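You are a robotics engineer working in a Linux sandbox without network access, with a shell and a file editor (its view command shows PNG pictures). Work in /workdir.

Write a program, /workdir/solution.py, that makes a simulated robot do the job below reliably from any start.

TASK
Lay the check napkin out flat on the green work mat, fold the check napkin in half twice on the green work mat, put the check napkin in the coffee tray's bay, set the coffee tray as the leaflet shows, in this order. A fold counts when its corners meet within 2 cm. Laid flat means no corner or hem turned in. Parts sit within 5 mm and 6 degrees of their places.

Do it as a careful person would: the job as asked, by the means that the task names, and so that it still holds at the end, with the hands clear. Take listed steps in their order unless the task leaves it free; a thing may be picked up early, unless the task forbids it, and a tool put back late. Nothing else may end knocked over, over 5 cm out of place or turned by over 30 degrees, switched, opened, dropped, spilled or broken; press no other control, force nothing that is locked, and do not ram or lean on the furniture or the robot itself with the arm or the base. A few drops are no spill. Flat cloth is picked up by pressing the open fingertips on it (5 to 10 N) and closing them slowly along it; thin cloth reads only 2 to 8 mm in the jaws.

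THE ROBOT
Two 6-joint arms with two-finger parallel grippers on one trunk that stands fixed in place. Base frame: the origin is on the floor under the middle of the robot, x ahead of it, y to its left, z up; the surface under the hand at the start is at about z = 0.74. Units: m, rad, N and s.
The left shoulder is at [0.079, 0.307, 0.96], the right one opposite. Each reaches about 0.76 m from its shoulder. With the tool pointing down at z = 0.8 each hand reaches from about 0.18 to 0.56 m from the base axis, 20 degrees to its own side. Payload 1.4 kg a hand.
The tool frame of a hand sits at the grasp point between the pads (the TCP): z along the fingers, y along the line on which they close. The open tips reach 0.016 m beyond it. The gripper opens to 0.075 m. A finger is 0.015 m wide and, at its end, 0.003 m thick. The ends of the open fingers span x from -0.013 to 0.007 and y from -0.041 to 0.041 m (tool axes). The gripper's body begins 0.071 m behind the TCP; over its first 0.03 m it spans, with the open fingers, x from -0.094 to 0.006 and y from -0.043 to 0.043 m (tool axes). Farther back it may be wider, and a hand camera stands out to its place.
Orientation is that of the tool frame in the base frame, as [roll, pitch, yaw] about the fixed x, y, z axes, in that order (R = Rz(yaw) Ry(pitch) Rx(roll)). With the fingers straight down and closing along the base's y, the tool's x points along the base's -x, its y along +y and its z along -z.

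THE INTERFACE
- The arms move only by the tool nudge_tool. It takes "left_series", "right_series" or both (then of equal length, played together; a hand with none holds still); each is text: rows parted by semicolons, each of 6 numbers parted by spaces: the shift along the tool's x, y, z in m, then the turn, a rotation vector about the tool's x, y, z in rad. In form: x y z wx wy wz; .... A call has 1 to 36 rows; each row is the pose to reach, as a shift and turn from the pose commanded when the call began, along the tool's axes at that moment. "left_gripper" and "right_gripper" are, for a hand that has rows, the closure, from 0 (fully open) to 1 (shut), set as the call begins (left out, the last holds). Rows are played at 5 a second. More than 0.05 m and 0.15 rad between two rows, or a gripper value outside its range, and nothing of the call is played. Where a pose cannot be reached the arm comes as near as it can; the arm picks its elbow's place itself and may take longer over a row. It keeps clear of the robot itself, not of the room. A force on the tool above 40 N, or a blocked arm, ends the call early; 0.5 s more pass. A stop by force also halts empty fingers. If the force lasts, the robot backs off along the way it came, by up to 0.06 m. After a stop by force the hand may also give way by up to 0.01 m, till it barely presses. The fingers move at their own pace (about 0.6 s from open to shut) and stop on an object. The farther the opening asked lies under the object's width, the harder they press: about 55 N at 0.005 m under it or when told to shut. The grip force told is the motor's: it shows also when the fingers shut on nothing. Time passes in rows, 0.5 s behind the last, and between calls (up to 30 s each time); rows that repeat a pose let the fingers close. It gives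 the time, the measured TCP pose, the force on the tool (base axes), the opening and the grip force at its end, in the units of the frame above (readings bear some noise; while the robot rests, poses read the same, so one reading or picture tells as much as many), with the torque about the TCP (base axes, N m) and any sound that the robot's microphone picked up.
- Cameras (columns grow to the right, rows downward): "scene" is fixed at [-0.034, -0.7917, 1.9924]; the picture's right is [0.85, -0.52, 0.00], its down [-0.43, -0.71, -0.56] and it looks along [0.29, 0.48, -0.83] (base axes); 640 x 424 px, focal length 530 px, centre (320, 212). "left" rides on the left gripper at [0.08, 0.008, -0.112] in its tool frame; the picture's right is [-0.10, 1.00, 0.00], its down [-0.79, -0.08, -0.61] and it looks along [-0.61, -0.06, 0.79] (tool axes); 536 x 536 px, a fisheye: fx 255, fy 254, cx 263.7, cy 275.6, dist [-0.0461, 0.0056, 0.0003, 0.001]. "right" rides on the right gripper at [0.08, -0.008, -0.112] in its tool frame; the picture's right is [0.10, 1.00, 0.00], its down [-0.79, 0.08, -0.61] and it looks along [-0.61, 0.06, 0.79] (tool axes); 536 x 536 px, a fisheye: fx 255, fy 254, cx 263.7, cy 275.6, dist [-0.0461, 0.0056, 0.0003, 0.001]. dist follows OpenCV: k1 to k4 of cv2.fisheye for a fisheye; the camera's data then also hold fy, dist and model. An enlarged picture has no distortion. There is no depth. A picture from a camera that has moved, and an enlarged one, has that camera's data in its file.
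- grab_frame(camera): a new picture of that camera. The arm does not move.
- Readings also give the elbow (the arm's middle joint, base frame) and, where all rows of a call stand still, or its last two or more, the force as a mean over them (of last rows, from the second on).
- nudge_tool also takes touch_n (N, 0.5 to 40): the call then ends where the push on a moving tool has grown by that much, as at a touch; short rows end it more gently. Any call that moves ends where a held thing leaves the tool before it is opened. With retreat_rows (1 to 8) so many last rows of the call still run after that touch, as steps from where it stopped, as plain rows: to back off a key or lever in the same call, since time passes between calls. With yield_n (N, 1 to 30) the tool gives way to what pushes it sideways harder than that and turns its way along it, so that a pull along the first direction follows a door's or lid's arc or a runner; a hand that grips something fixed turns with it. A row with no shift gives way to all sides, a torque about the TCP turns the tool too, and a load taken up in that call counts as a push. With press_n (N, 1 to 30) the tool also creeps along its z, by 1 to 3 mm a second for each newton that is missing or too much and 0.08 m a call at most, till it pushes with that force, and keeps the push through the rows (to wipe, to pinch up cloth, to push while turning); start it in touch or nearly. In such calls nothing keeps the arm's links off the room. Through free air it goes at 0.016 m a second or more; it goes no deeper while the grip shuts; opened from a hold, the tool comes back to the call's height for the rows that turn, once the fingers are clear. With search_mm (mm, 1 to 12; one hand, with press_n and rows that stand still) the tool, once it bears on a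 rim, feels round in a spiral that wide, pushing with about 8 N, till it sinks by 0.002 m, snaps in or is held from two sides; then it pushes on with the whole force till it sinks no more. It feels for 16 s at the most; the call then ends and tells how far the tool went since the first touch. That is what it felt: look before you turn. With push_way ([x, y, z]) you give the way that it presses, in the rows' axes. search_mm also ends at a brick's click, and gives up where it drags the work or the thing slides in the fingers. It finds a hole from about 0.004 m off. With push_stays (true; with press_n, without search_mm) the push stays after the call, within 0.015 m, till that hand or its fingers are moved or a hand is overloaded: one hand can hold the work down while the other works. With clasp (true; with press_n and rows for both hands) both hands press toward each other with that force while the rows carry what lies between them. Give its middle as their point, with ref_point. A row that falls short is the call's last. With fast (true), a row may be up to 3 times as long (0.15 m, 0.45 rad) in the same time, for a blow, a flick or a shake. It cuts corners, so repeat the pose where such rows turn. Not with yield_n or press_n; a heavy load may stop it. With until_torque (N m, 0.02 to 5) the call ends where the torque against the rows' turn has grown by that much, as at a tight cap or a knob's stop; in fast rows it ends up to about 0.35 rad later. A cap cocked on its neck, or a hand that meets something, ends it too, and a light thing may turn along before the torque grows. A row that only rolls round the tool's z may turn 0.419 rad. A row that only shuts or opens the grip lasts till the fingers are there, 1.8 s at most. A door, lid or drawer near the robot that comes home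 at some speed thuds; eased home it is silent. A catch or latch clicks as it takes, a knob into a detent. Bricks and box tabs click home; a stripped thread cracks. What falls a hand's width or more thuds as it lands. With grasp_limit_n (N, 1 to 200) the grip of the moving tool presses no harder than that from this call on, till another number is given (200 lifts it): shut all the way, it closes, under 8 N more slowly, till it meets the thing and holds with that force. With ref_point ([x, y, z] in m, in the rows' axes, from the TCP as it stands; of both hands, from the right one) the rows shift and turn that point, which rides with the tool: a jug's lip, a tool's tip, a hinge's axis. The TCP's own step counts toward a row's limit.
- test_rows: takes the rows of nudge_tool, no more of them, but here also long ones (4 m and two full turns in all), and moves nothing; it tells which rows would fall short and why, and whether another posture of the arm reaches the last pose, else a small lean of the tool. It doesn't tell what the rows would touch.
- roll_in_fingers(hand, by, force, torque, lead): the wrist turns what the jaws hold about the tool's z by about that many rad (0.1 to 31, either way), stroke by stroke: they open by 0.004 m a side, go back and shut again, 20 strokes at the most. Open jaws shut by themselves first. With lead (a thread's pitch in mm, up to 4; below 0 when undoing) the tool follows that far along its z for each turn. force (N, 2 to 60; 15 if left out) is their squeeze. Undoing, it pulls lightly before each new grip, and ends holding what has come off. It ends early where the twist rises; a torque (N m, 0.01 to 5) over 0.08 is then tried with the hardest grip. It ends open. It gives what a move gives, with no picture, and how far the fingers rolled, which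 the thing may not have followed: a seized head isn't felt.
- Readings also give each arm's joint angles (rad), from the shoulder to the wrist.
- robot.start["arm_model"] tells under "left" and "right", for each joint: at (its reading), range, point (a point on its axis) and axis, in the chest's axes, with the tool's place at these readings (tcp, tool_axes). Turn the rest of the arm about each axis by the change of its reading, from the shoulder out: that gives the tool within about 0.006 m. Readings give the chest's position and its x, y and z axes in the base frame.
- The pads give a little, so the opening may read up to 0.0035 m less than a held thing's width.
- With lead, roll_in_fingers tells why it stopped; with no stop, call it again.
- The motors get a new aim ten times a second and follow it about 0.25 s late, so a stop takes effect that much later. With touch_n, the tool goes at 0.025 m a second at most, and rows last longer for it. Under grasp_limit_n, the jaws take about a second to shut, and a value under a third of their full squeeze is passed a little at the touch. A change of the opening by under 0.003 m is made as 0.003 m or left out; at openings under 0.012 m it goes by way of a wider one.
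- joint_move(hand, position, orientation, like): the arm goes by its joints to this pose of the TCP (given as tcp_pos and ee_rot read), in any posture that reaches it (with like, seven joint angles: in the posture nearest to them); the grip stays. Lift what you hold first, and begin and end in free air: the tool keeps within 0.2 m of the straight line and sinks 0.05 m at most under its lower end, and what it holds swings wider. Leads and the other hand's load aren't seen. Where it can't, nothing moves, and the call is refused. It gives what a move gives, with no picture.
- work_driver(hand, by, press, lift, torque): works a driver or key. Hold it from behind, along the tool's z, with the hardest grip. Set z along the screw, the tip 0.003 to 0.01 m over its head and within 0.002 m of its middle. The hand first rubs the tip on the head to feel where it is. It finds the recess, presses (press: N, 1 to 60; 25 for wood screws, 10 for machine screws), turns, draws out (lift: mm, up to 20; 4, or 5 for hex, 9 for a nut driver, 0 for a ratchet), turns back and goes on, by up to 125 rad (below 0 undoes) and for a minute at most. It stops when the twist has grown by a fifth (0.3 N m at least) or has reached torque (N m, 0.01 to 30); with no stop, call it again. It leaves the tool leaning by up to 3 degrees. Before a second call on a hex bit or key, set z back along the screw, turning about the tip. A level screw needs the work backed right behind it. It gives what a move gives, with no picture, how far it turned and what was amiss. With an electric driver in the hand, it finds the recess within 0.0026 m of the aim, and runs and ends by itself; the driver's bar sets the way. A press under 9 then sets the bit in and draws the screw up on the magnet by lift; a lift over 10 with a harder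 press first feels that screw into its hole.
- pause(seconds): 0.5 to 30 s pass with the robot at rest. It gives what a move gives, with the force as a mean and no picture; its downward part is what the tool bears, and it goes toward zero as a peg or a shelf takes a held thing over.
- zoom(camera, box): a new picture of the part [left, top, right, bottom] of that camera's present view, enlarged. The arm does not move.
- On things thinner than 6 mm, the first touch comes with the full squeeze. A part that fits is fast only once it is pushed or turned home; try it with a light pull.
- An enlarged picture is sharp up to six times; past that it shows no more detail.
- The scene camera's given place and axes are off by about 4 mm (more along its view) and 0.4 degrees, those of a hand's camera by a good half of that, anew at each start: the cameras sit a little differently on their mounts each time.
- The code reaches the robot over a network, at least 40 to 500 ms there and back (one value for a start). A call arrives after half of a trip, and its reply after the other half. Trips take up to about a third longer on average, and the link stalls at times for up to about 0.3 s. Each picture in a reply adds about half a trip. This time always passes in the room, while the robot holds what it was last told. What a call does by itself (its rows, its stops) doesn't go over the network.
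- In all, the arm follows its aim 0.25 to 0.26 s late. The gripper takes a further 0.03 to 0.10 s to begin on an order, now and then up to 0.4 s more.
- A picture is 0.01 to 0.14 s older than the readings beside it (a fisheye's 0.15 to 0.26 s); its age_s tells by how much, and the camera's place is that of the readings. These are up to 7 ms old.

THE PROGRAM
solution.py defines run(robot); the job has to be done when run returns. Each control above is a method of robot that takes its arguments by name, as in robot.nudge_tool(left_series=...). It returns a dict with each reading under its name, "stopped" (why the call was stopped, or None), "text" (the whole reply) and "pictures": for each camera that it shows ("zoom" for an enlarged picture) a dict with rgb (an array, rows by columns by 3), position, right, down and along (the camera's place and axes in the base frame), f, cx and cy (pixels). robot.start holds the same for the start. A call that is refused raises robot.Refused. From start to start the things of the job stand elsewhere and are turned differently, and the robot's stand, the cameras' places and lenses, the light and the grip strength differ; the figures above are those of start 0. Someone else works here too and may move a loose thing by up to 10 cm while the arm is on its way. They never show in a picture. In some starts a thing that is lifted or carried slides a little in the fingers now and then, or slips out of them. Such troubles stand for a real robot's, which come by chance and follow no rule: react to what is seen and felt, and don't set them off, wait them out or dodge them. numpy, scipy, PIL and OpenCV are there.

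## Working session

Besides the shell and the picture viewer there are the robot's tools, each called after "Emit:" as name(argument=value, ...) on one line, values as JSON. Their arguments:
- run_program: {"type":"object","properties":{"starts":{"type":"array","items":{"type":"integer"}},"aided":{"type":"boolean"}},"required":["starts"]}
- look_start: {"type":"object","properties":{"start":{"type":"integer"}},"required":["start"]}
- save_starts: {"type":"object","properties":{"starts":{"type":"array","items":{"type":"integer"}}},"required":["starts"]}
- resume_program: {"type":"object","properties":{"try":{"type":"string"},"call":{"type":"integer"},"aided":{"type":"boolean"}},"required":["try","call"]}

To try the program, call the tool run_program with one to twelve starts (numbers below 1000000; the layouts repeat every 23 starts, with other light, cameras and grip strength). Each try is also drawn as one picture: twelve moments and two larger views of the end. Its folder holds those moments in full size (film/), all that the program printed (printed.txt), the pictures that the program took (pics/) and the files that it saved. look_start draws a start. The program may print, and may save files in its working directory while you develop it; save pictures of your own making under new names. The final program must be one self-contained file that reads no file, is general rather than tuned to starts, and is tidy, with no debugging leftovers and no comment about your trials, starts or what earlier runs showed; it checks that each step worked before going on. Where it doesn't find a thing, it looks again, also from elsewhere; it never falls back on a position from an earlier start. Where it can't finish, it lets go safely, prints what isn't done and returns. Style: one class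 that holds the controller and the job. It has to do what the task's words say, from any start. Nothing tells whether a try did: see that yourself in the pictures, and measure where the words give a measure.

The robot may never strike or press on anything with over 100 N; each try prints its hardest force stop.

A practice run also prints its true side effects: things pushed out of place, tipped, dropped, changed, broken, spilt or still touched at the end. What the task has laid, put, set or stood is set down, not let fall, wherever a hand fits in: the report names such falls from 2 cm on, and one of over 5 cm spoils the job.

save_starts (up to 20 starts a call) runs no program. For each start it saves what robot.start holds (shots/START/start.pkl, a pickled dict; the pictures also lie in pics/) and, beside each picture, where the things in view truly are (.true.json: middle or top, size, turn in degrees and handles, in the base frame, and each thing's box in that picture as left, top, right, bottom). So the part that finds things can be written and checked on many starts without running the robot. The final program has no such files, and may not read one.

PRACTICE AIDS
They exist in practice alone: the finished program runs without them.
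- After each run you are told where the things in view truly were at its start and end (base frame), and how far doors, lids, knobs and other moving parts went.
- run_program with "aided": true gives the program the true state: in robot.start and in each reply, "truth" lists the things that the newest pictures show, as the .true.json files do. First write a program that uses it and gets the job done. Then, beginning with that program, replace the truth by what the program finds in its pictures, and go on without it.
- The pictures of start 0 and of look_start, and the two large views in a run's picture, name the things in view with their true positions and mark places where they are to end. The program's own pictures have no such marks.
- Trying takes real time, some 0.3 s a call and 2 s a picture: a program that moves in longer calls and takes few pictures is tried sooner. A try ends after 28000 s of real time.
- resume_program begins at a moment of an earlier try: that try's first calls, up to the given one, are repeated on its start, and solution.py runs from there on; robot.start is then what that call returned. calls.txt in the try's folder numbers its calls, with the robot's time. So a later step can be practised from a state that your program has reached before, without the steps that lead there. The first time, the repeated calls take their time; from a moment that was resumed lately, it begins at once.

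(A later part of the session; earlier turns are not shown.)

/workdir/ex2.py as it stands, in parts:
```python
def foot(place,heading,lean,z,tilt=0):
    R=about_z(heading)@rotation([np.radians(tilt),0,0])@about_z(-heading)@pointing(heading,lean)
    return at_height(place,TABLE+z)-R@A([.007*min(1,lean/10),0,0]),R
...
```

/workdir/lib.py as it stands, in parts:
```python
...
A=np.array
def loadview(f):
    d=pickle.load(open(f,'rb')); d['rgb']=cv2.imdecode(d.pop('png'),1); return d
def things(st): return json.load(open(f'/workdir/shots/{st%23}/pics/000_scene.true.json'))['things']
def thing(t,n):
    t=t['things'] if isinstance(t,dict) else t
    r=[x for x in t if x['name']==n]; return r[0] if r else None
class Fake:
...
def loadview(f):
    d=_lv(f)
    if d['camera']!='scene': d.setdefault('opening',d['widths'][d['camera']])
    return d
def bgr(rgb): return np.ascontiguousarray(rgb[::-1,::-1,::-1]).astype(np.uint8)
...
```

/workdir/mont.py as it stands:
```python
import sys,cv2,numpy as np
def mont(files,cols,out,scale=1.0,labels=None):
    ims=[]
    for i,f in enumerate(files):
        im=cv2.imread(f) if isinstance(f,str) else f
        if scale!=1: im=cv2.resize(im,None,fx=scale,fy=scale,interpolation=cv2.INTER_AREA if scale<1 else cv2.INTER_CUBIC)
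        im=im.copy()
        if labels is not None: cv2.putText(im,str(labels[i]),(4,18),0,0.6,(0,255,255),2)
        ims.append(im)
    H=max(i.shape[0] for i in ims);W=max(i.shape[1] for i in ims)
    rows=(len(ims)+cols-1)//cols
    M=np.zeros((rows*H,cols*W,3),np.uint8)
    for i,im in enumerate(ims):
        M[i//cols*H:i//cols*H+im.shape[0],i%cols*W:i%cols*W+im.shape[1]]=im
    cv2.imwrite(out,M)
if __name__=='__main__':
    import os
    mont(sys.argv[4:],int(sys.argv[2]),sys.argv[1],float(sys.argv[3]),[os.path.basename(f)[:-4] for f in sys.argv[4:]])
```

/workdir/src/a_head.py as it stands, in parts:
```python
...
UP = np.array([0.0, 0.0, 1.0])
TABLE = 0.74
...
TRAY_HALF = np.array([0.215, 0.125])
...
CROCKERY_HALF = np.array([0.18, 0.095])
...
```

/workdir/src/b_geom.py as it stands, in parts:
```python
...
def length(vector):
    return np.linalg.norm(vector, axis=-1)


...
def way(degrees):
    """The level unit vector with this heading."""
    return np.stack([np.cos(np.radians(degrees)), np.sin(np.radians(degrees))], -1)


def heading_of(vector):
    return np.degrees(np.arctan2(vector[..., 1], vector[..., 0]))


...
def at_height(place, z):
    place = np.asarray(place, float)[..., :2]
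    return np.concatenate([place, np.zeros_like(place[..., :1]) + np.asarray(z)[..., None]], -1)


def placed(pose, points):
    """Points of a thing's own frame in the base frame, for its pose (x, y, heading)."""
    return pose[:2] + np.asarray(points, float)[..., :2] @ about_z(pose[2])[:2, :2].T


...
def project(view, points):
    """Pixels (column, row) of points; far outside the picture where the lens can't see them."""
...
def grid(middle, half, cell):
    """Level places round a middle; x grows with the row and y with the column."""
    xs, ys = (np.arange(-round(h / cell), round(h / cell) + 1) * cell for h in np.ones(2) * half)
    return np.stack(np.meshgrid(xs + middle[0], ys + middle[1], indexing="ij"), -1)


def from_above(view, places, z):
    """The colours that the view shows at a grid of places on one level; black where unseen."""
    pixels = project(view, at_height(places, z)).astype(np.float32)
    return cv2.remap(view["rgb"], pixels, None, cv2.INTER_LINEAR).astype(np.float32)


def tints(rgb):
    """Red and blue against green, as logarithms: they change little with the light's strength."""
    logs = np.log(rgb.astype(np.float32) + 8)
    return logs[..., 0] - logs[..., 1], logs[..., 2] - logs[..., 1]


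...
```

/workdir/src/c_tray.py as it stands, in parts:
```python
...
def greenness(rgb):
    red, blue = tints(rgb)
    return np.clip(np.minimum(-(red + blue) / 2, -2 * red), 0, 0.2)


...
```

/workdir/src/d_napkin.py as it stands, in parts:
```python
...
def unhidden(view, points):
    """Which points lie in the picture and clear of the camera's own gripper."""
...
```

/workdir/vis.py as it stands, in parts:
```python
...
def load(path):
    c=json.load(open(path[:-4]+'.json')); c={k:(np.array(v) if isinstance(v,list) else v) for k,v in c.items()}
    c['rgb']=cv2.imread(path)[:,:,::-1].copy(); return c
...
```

```bash
cd /workdir; cat > t43.py <<'E'
from lib import *
import time,sys
CROCKERY_FLOOR=TABLE+.005
PARTS={"tumbler":{"profile":[(0.002,0.0208),(0.075,0.0225)],"mouth":0,"tint":(-0.15,-0.03)},
 "pot":{"profile":[(0.002,0.0262),(0.05,0.027)],"mouth":0.0243,"tint":(0.15,-1.4)},
 "lid":{"profile":[(0.005,0.0265),(0.01,0.0268)],"mouth":0,"tint":(0.15,-1.4)},
 "beaker":{"profile":[(0.002,0.0242),(0.052,0.0255)],"mouth":0.0228,"tint":(-0.7,0.8)},
 "pourer":{"profile":[(0.002,0.0203),(0.042,0.021),(0.066,0.0175)],"mouth":0.0148,"tint":(0,0)}}
def part_edges(kind,eye,feet):
    part=PARTS[kind]; (low,foot),(high,body),(top,lip)=(part["profile"][i] for i in (0,1,-1))
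    side=np.degrees(np.arccos(np.minimum(body/length(eye[:2]-feet[:,:2]),1)))[:,None]
    arc=np.linspace(-1,1,15); rise=np.linspace(.1,.9,2+int(high/.01))
    pieces=[(side*arc,foot,low),(180+(180-side)*arc,lip,top)]+[(sign*side+0*rise,foot+rise*(body-foot),low+rise*(high-low)) for sign in(-1,1)]
    if part["mouth"]: pieces.append((0*side+np.arange(0,360,15),part["mouth"],top))
    angle,radius,height=(np.hstack([np.broadcast_to(piece[i],piece[0].shape) for piece in pieces]) for i in range(3))
    outward=at_height(way(angle+heading_of(eye-feet)[:,None]),0.0)
    return feet[:,None]+radius[...,None]*outward+height[...,None]*UP,outward
def feats(view,sigma=.7):
    rgb=cv2.GaussianBlur(view['rgb'].astype(np.float32),(0,0),sigma)
    return np.dstack([np.log(rgb.mean(-1)+8),*tints(rgb)])
def samp(F,px): return cv2.remap(F,px.astype(np.float32),None,cv2.INTER_LINEAR,borderValue=np.nan)
def across(view,F,kind,feet,step):
    pts,out=part_edges(kind,view['position'],feet)
    return [samp(F,project(view,pts+s*step*out)) for s in(-1,1)],unhidden(view,pts)
def refine(view,F,kind,foot,reach=.008):
    for cell,half,step in((.0015,reach,.0015),(.0004,.002,.001)):
        c=at_height(grid(foot,half,cell).reshape(-1,2),foot[2]); (a,b),free=across(view,F,kind,c,step)
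        s=np.nansum(free*np.sqrt(length((a-b)*[1,2,2])),1); foot=c[s.argmax()]
    return foot,s.max()/a.shape[1]
def truth_parts(t):
    t=t['things'] if isinstance(t,dict) else t
    return [(x['name'].split()[-1],A([*x['centre'][:2],x['foot_top_z'][0]])) for x in t if x['name'].split()[-1] in PARTS]
if __name__=='__main__':
  ims=[]
  for f in json.load(open('crockviews.json'))[-14:]:
    v=loadview(f); F=feats(v); ct=thing(v['truth'],'crockery tray'); P=A([*ct['centre'][:2],ct['yaw']+90])
    W=np.nanmedian(samp(F,project(v,at_height(placed(P,grid((0,0),(.16,.08),.005)),CROCKERY_FLOOR))).reshape(-1,3),0)
    print(f[5:-4],'white',W.round(2)); im=cv2.resize(np.ascontiguousarray(v['rgb'][...,::-1]),None,fx=3,fy=3,interpolation=cv2.INTER_CUBIC)
    for k,p in truth_parts(v['truth']):
        q,s=refine(v,F,k,p); (a,b),free=across(v,F,k,q[None],.002); a,b=a[0]-W,b[0]-W; n=len(a[:,0])-24*bool(PARTS[k]['mouth'])
        print('  %-8s'%k,(1000*(q-p))[:2].round(1),'%.2f'%s,'in',np.nanmedian(a[:n],0).round(2),'out',np.nanmedian(b[:n],0).round(2),*(['mouth',np.nanmedian(a[n:],0).round(2),np.nanmedian(b[n:],0).round(2)] if n<len(a) else [])) if 'start4' in f or 'start5' in f or 'start0' in f or 'start2' in f else 0
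        for u in (project(v,part_edges(k,v['position'],q[None])[0][0])+.5)*3: cv2.circle(im,tuple(int(x) for x in u),1,(0,0,255),-1)
    p=project(v,A(ct['centre'])).astype(int); x0,y0=np.clip(p-[90,110],0,536-220)*3; ims.append(im[y0:y0+630,x0:x0+540])
  mont(ims[-6:],3,'v/a.png',1,['']*6)
E
python3 t43.py
```

```text
056_start3/view006 white [ 5.24  0.03 -0.08]
064_start0/view006 white [ 5.07  0.05 -0.06]
  beaker   [-1.5  4.1] 0.81 in [-0.43 -0.29  0.53] out [-0.11 -0.04  0.15] mouth [-1.39 -1.2   0.98] [-0.49 -0.36  0.58]
  beaker   [-2.2  5.6] 0.74 in [-0.43 -0.17  0.42] out [-0.1  -0.03  0.13] mouth [-1.4  -0.8   1.01] [-0.46 -0.28  0.51]
  pourer   [-6.7  5.6] 0.37 in [ 0.05 -0.02  0.02] out [ 0.14 -0.01  0.01] mouth [-0.19 -0.02  0.02] [ 0.21 -0.03  0.03]
  tumbler  [-9.5  4.5] 0.30 in [ 0.07 -0.03 -0.01] out [ 0.19 -0.   -0.  ]
  tumbler  [-4.1  7.5] 0.29 in [-0.17 -0.06 -0.01] out [-0.03 -0.03 -0.01]
  pot      [-2.6  5.6] 0.67 in [-0.07  0.09 -0.37] out [-0.16  0.04 -0.08] mouth [-0.43  0.22 -1.28] [-0.01  0.1  -0.44]
  lid      [-1.1  4.1] 0.82 in [-0.05  0.12 -0.81] out [-0.15  0.05 -0.13]
064_start14/view006 white [ 5.07  0.03 -0.1 ]
064_start17/view006 white [ 5.18  0.09 -0.16]
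064_start6/view006 white [ 5.31  0.06 -0.07]
065_start0/view006 white [ 5.07  0.05 -0.06]
  beaker   [-2.2  5.6] 0.81 in [-0.44 -0.31  0.56] out [-0.1  -0.05  0.17] mouth [-1.44 -1.24  0.97] [-0.52 -0.34  0.58]
  beaker   [-3.4  7.1] 0.74 in [-0.4  -0.15  0.4 ] out [-0.11 -0.03  0.12] mouth [-1.42 -0.89  1.02] [-0.43 -0.25  0.5 ]
  pourer   [-7.5  7.1] 0.39 in [ 0.   -0.02  0.02] out [ 0.15 -0.01  0.01] mouth [-0.28 -0.01  0.02] [ 0.18 -0.02  0.02]
  tumbler  [-9.5  6. ] 0.29 in [ 0.06 -0.03 -0.01] out [ 0.19 -0.   -0.  ]
  tumbler  [-2.2  7.9] 0.29 in [-0.11 -0.06 -0.01] out [ 0.02 -0.03 -0.01]
  pot      [-3.7  6.8] 0.69 in [-0.09  0.08 -0.39] out [-0.19  0.05 -0.08] mouth [-0.48  0.2  -1.29] [-0.01  0.09 -0.48]
  lid      [-2.6  6.4] 0.84 in [-0.09  0.13 -0.85] out [-0.15  0.06 -0.12]
065_start17/view006 white [ 5.17  0.09 -0.16]
065_start3/view006 white [ 5.15  0.03 -0.08]
065_start6/view006 white [ 5.32  0.06 -0.07]
082_start1/view006 white [ 5.35  0.07 -0.09]
082_start2/view006 white [ 5.21 -0.03 -0.02]
  beaker   [-5.3  0.4] 0.79 in [-0.37 -0.25  0.5 ] out [-0.07 -0.03  0.16] mouth [-1.26 -1.28  0.96] [-0.5  -0.34  0.58]
  beaker   [-4.9  2.3] 0.70 in [-0.44 -0.11  0.34] out [-0.14 -0.02  0.13] mouth [-1.25 -0.98  0.93] [-0.58 -0.32  0.56]
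  pourer   [-7.9  1.5] 0.35 in [-0.02 -0.01  0.02] out [ 0.05 -0.01  0.01] mouth [-0.21 -0.02  0.02] [ 0.15 -0.02  0.02]
  tumbler  [-9.5  2.6] 0.33 in [ 0.02 -0.04 -0.01] out [ 0.14 -0.01 -0.  ]
  tumbler  [-5.3  3.7] 0.25 in [-0.01 -0.04 -0.01] out [ 0.02 -0.02 -0.01]
  pot      [-9.5  1.5] 0.71 in [-0.12  0.07 -0.22] out [-0.13  0.04 -0.07] mouth [-0.47  0.2  -1.52] [-0.18  0.14 -0.72]
  lid      [-3.8  0. ] 0.81 in [-0.05  0.13 -0.77] out [-0.01  0.05 -0.15]
082_start4/view006 white [ 5.35  0.08 -0.12]
  beaker   [-3.4  1.1] 0.65 in [-0.31 -0.18  0.45] out [-0.21 -0.04  0.16] mouth [-1.17 -0.67  0.88] [-0.7  -0.34  0.48]
  beaker   [-2.3  0. ] 0.66 in [-0.31 -0.16  0.42] out [-0.12 -0.02  0.12] mouth [-1.25 -0.51  0.92] [-0.49 -0.14  0.42]
  pourer   [-6.3  0.4] 0.29 in [-0.01 -0.02  0.02] out [ 0.08 -0.01  0.01] mouth [-0.1  -0.01  0.01] [ 0.09 -0.02  0.01]
  tumbler  [-3.4  2.6] 0.27 in [ 0.04 -0.03 -0.03] out [ 0.03 -0.02 -0.04]
  tumbler  [-4.5  2.6] 0.13 in [-0.19 -0.04 -0.02] out [-0.28 -0.02 -0.02]
  pot      [-4.9  2.6] 0.58 in [-0.25  0.1  -0.47] out [-0.2   0.05 -0.23] mouth [-0.34  0.18 -0.79] [-0.37  0.12 -0.61]
  lid      [-2.6 -1.5] 0.56 in [-0.06  0.11 -0.39] out [-0.09  0.05 -0.1 ]
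082_start5/view006 white [ 5.32  0.04 -0.11]
  beaker   [1.1 5.6] 0.37 in [-0.38 -0.04  0.13] out [-0.25 -0.04  0.11] mouth [-1.28 -0.8   0.85] [-0.53 -0.11  0.25]
  beaker   [0.4 5.2] 0.74 in [-0.34 -0.09  0.28] out [-0.14 -0.02  0.1 ] mouth [-1.31 -1.06  0.96] [-0.58 -0.28  0.51]
  pourer   [-1.5  4.9] 0.28 in [-0.   -0.01  0.01] out [ 0.  0. -0.] mouth [-0.2  -0.01 -0.  ] [ 0.05 -0.02  0.02]
  tumbler  [3.  6.7] 0.30 in [-0.06 -0.04 -0.03] out [-0.04 -0.01 -0.02]
  tumbler  [1.6 4.8] 0.28 in [-0.07 -0.05 -0.02] out [-0.07 -0.02 -0.02]
  pot      [0.  1.9] 0.61 in [-0.33  0.06 -0.16] out [-0.22  0.03 -0.05] mouth [-0.56  0.2  -1.09] [-0.22  0.13 -0.7 ]
  lid      [0.  5.6] 0.59 in [-0.14  0.12 -0.46] out [-0.13  0.05 -0.13]
082_start7/view006 white [ 5.18  0.11 -0.1 ]
```

View /workdir/v/a.png

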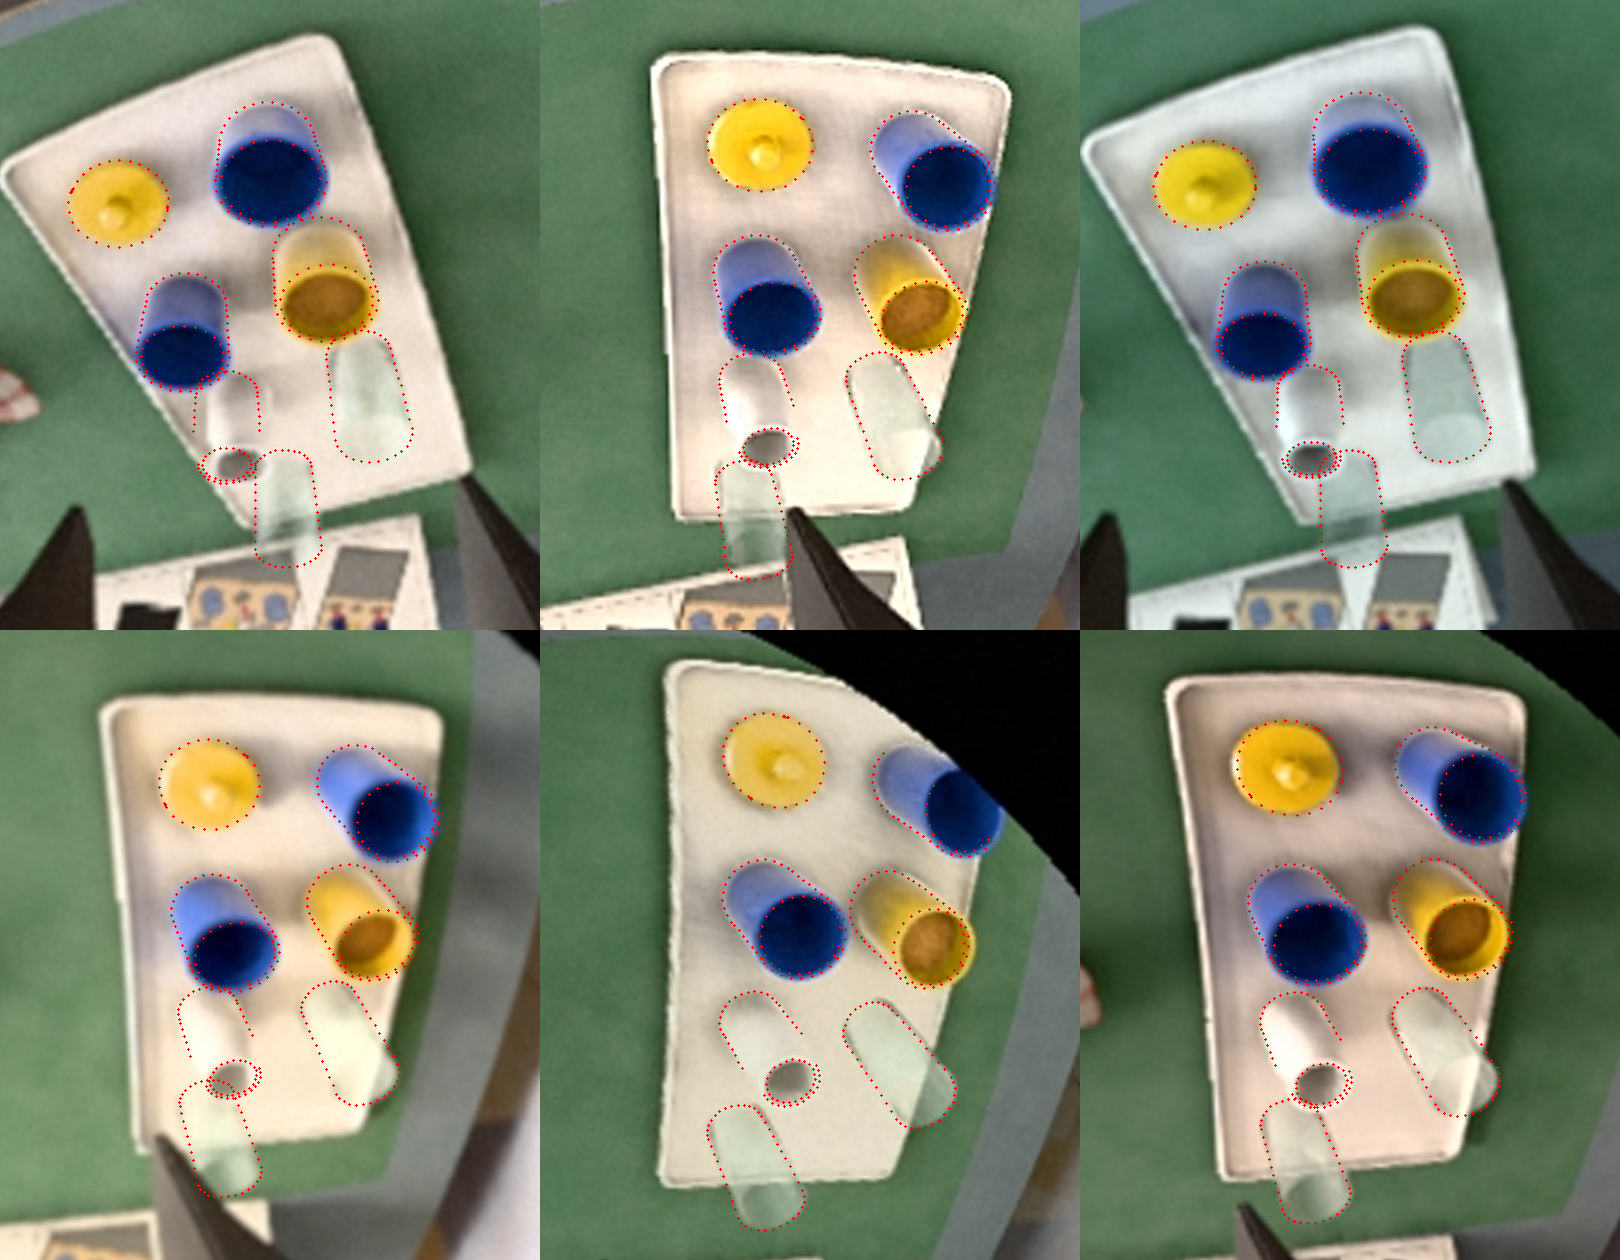

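```bash
cd /workdir; cat > t44.py <<'E'
from t43 import *
ims=[]
for f in json.load(open('crockviews.json'))[-14:][1::1]:
    if '064' in f and '14' not in f: continue
    v=loadview(f); F=feats(v,1.2); ct=thing(v['truth'],'crockery tray'); P=A([*ct['centre'][:2],ct['yaw']+90])
    W=np.nanmedian(samp(F,project(v,at_height(placed(P,grid((0,0),(.16,.08),.005)),CROCKERY_FLOOR))).reshape(-1,3),0)
    G=F-W; p=project(v,A(ct['centre'])).astype(int); x0,y0=np.clip(p-[90,90],0,536-200)
    im=np.dstack([128+G[...,2]*900,128-(G[...,1]+G[...,2])*900,128+G[...,1]*900]).clip(0,255).astype(np.uint8)
    ims.append(cv2.resize(im[y0:y0+190,x0:x0+170],None,fx=2,fy=2))
mont(ims,5,'v/a.png',1,['']*20)
E
python3 t44.py
```

```text
(no output)
```

View /workdir/v/a.png

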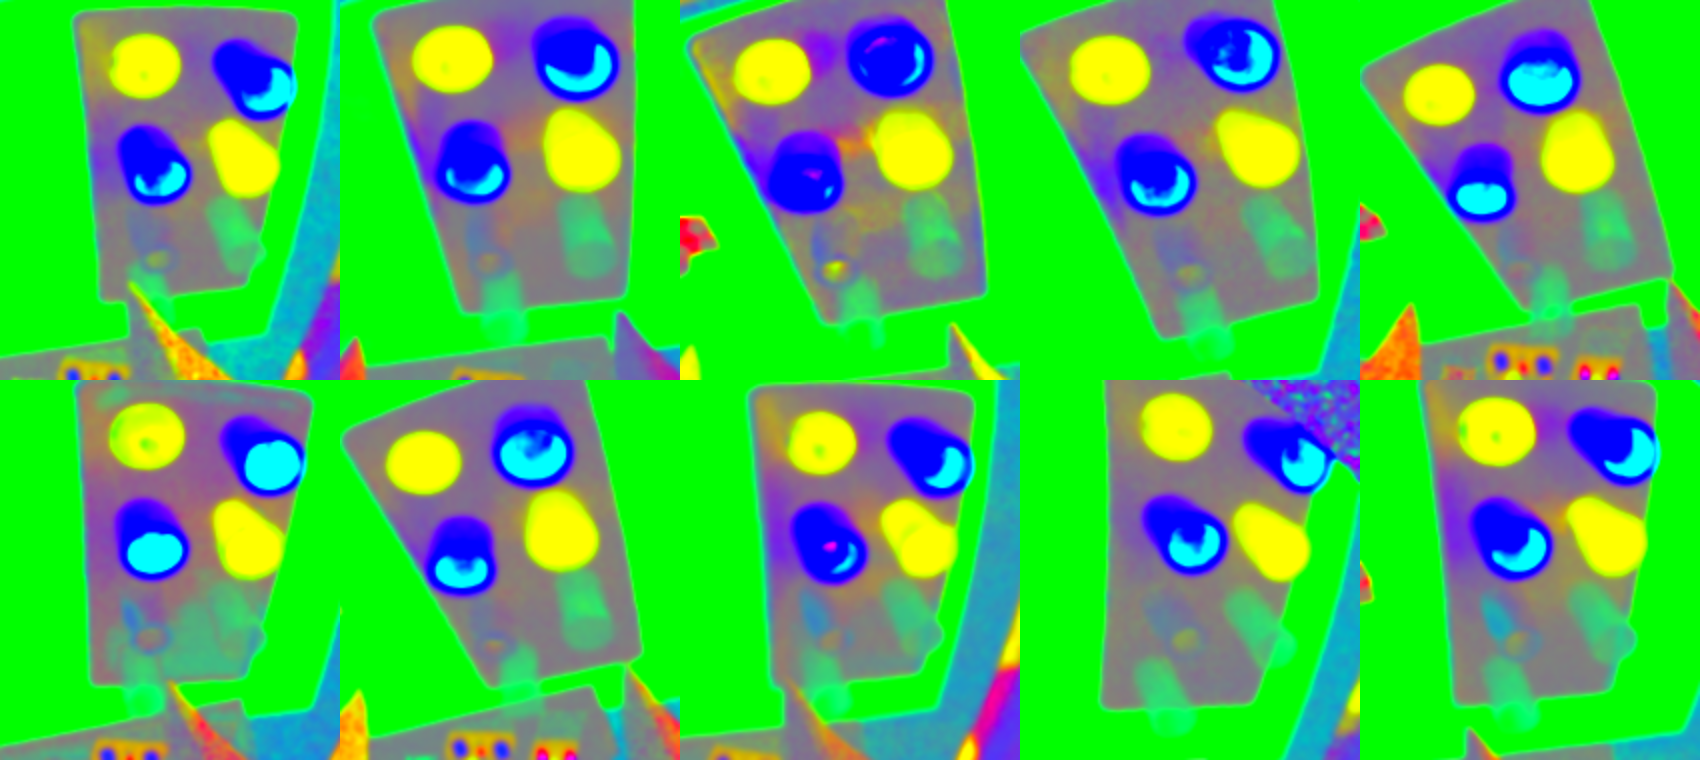

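```bash
cd /workdir; cat > t45.py <<'E'
from lib import *
ims=[]; edges={}
for st in range(23):
    s=Fake(st).start; p=s['pictures']['scene']; v={**p,'axes':A([p[a] for a in('right','down','along')])}
    G=grid((.55,-.05),(.45,.75),.004); rgb=from_above(v,G,TABLE); im=bgr(rgb)
    t=things(st); k=thing(t,'coffee tray'); c=thing(t,'crockery tray'); T=A([*k['centre'][:2],k['yaw']+90]); C=A([*c['centre'][:2],c['yaw']+90])
    g=np.percentile(greenness(rgb)[:,np.abs(G[0,:,1]-.05)<.4],80,axis=1); e=G[(np.convolve(g>.5*g.max(),np.ones(4))[3:]==4).argmax(),0,0]
    e=min([.165,.215,.265,.315],key=lambda x:abs(x-e)); edges[st]=e
    px=lambda q:np.rint((G[-1,-1]-q)[...,::-1]/.004).astype(np.int32)
    box=A([[1,1],[1,-1],[-1,-1],[-1,1]]); cr=placed(C,CROCKERY_HALF*box)[:,1].min()
    xc=max(e+.14,.34); end=A([xc,min(cr-.235,.05),90]); park=A([min(max(e+.035,.295)+.2,e+.27),-.45,0])
    a=placed(park,[-.2115,0]); b=A([xc,-.52])
    for u in np.linspace(0,1,7): cv2.polylines(im,[px(placed(np.r_[a+u*(b-a),90*u],TRAY_HALF*box+[.2115,0]))],True,(0,255,255),1)
    cv2.polylines(im,[px(placed(end,TRAY_HALF*box))],True,(0,0,255),1); ims.append(im)
print(edges); json.dump(edges,open('edges.json','w'))
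mont(ims,5,'v/a.png',1,[str(i) for i in range(23)])
E
python3 t45.py
```

```text
{0: 0.265, 1: 0.265, 2: 0.265, 3: 0.215, 4: 0.265, 5: 0.215, 6: 0.265, 7: 0.215, 8: 0.265, 9: 0.265, 10: 0.315, 11: 0.265, 12: 0.165, 13: 0.315, 14: 0.315, 15: 0.265, 16: 0.265, 17: 0.265, 18: 0.315, 19: 0.265, 20: 0.265, 21: 0.265, 22: 0.265}
```

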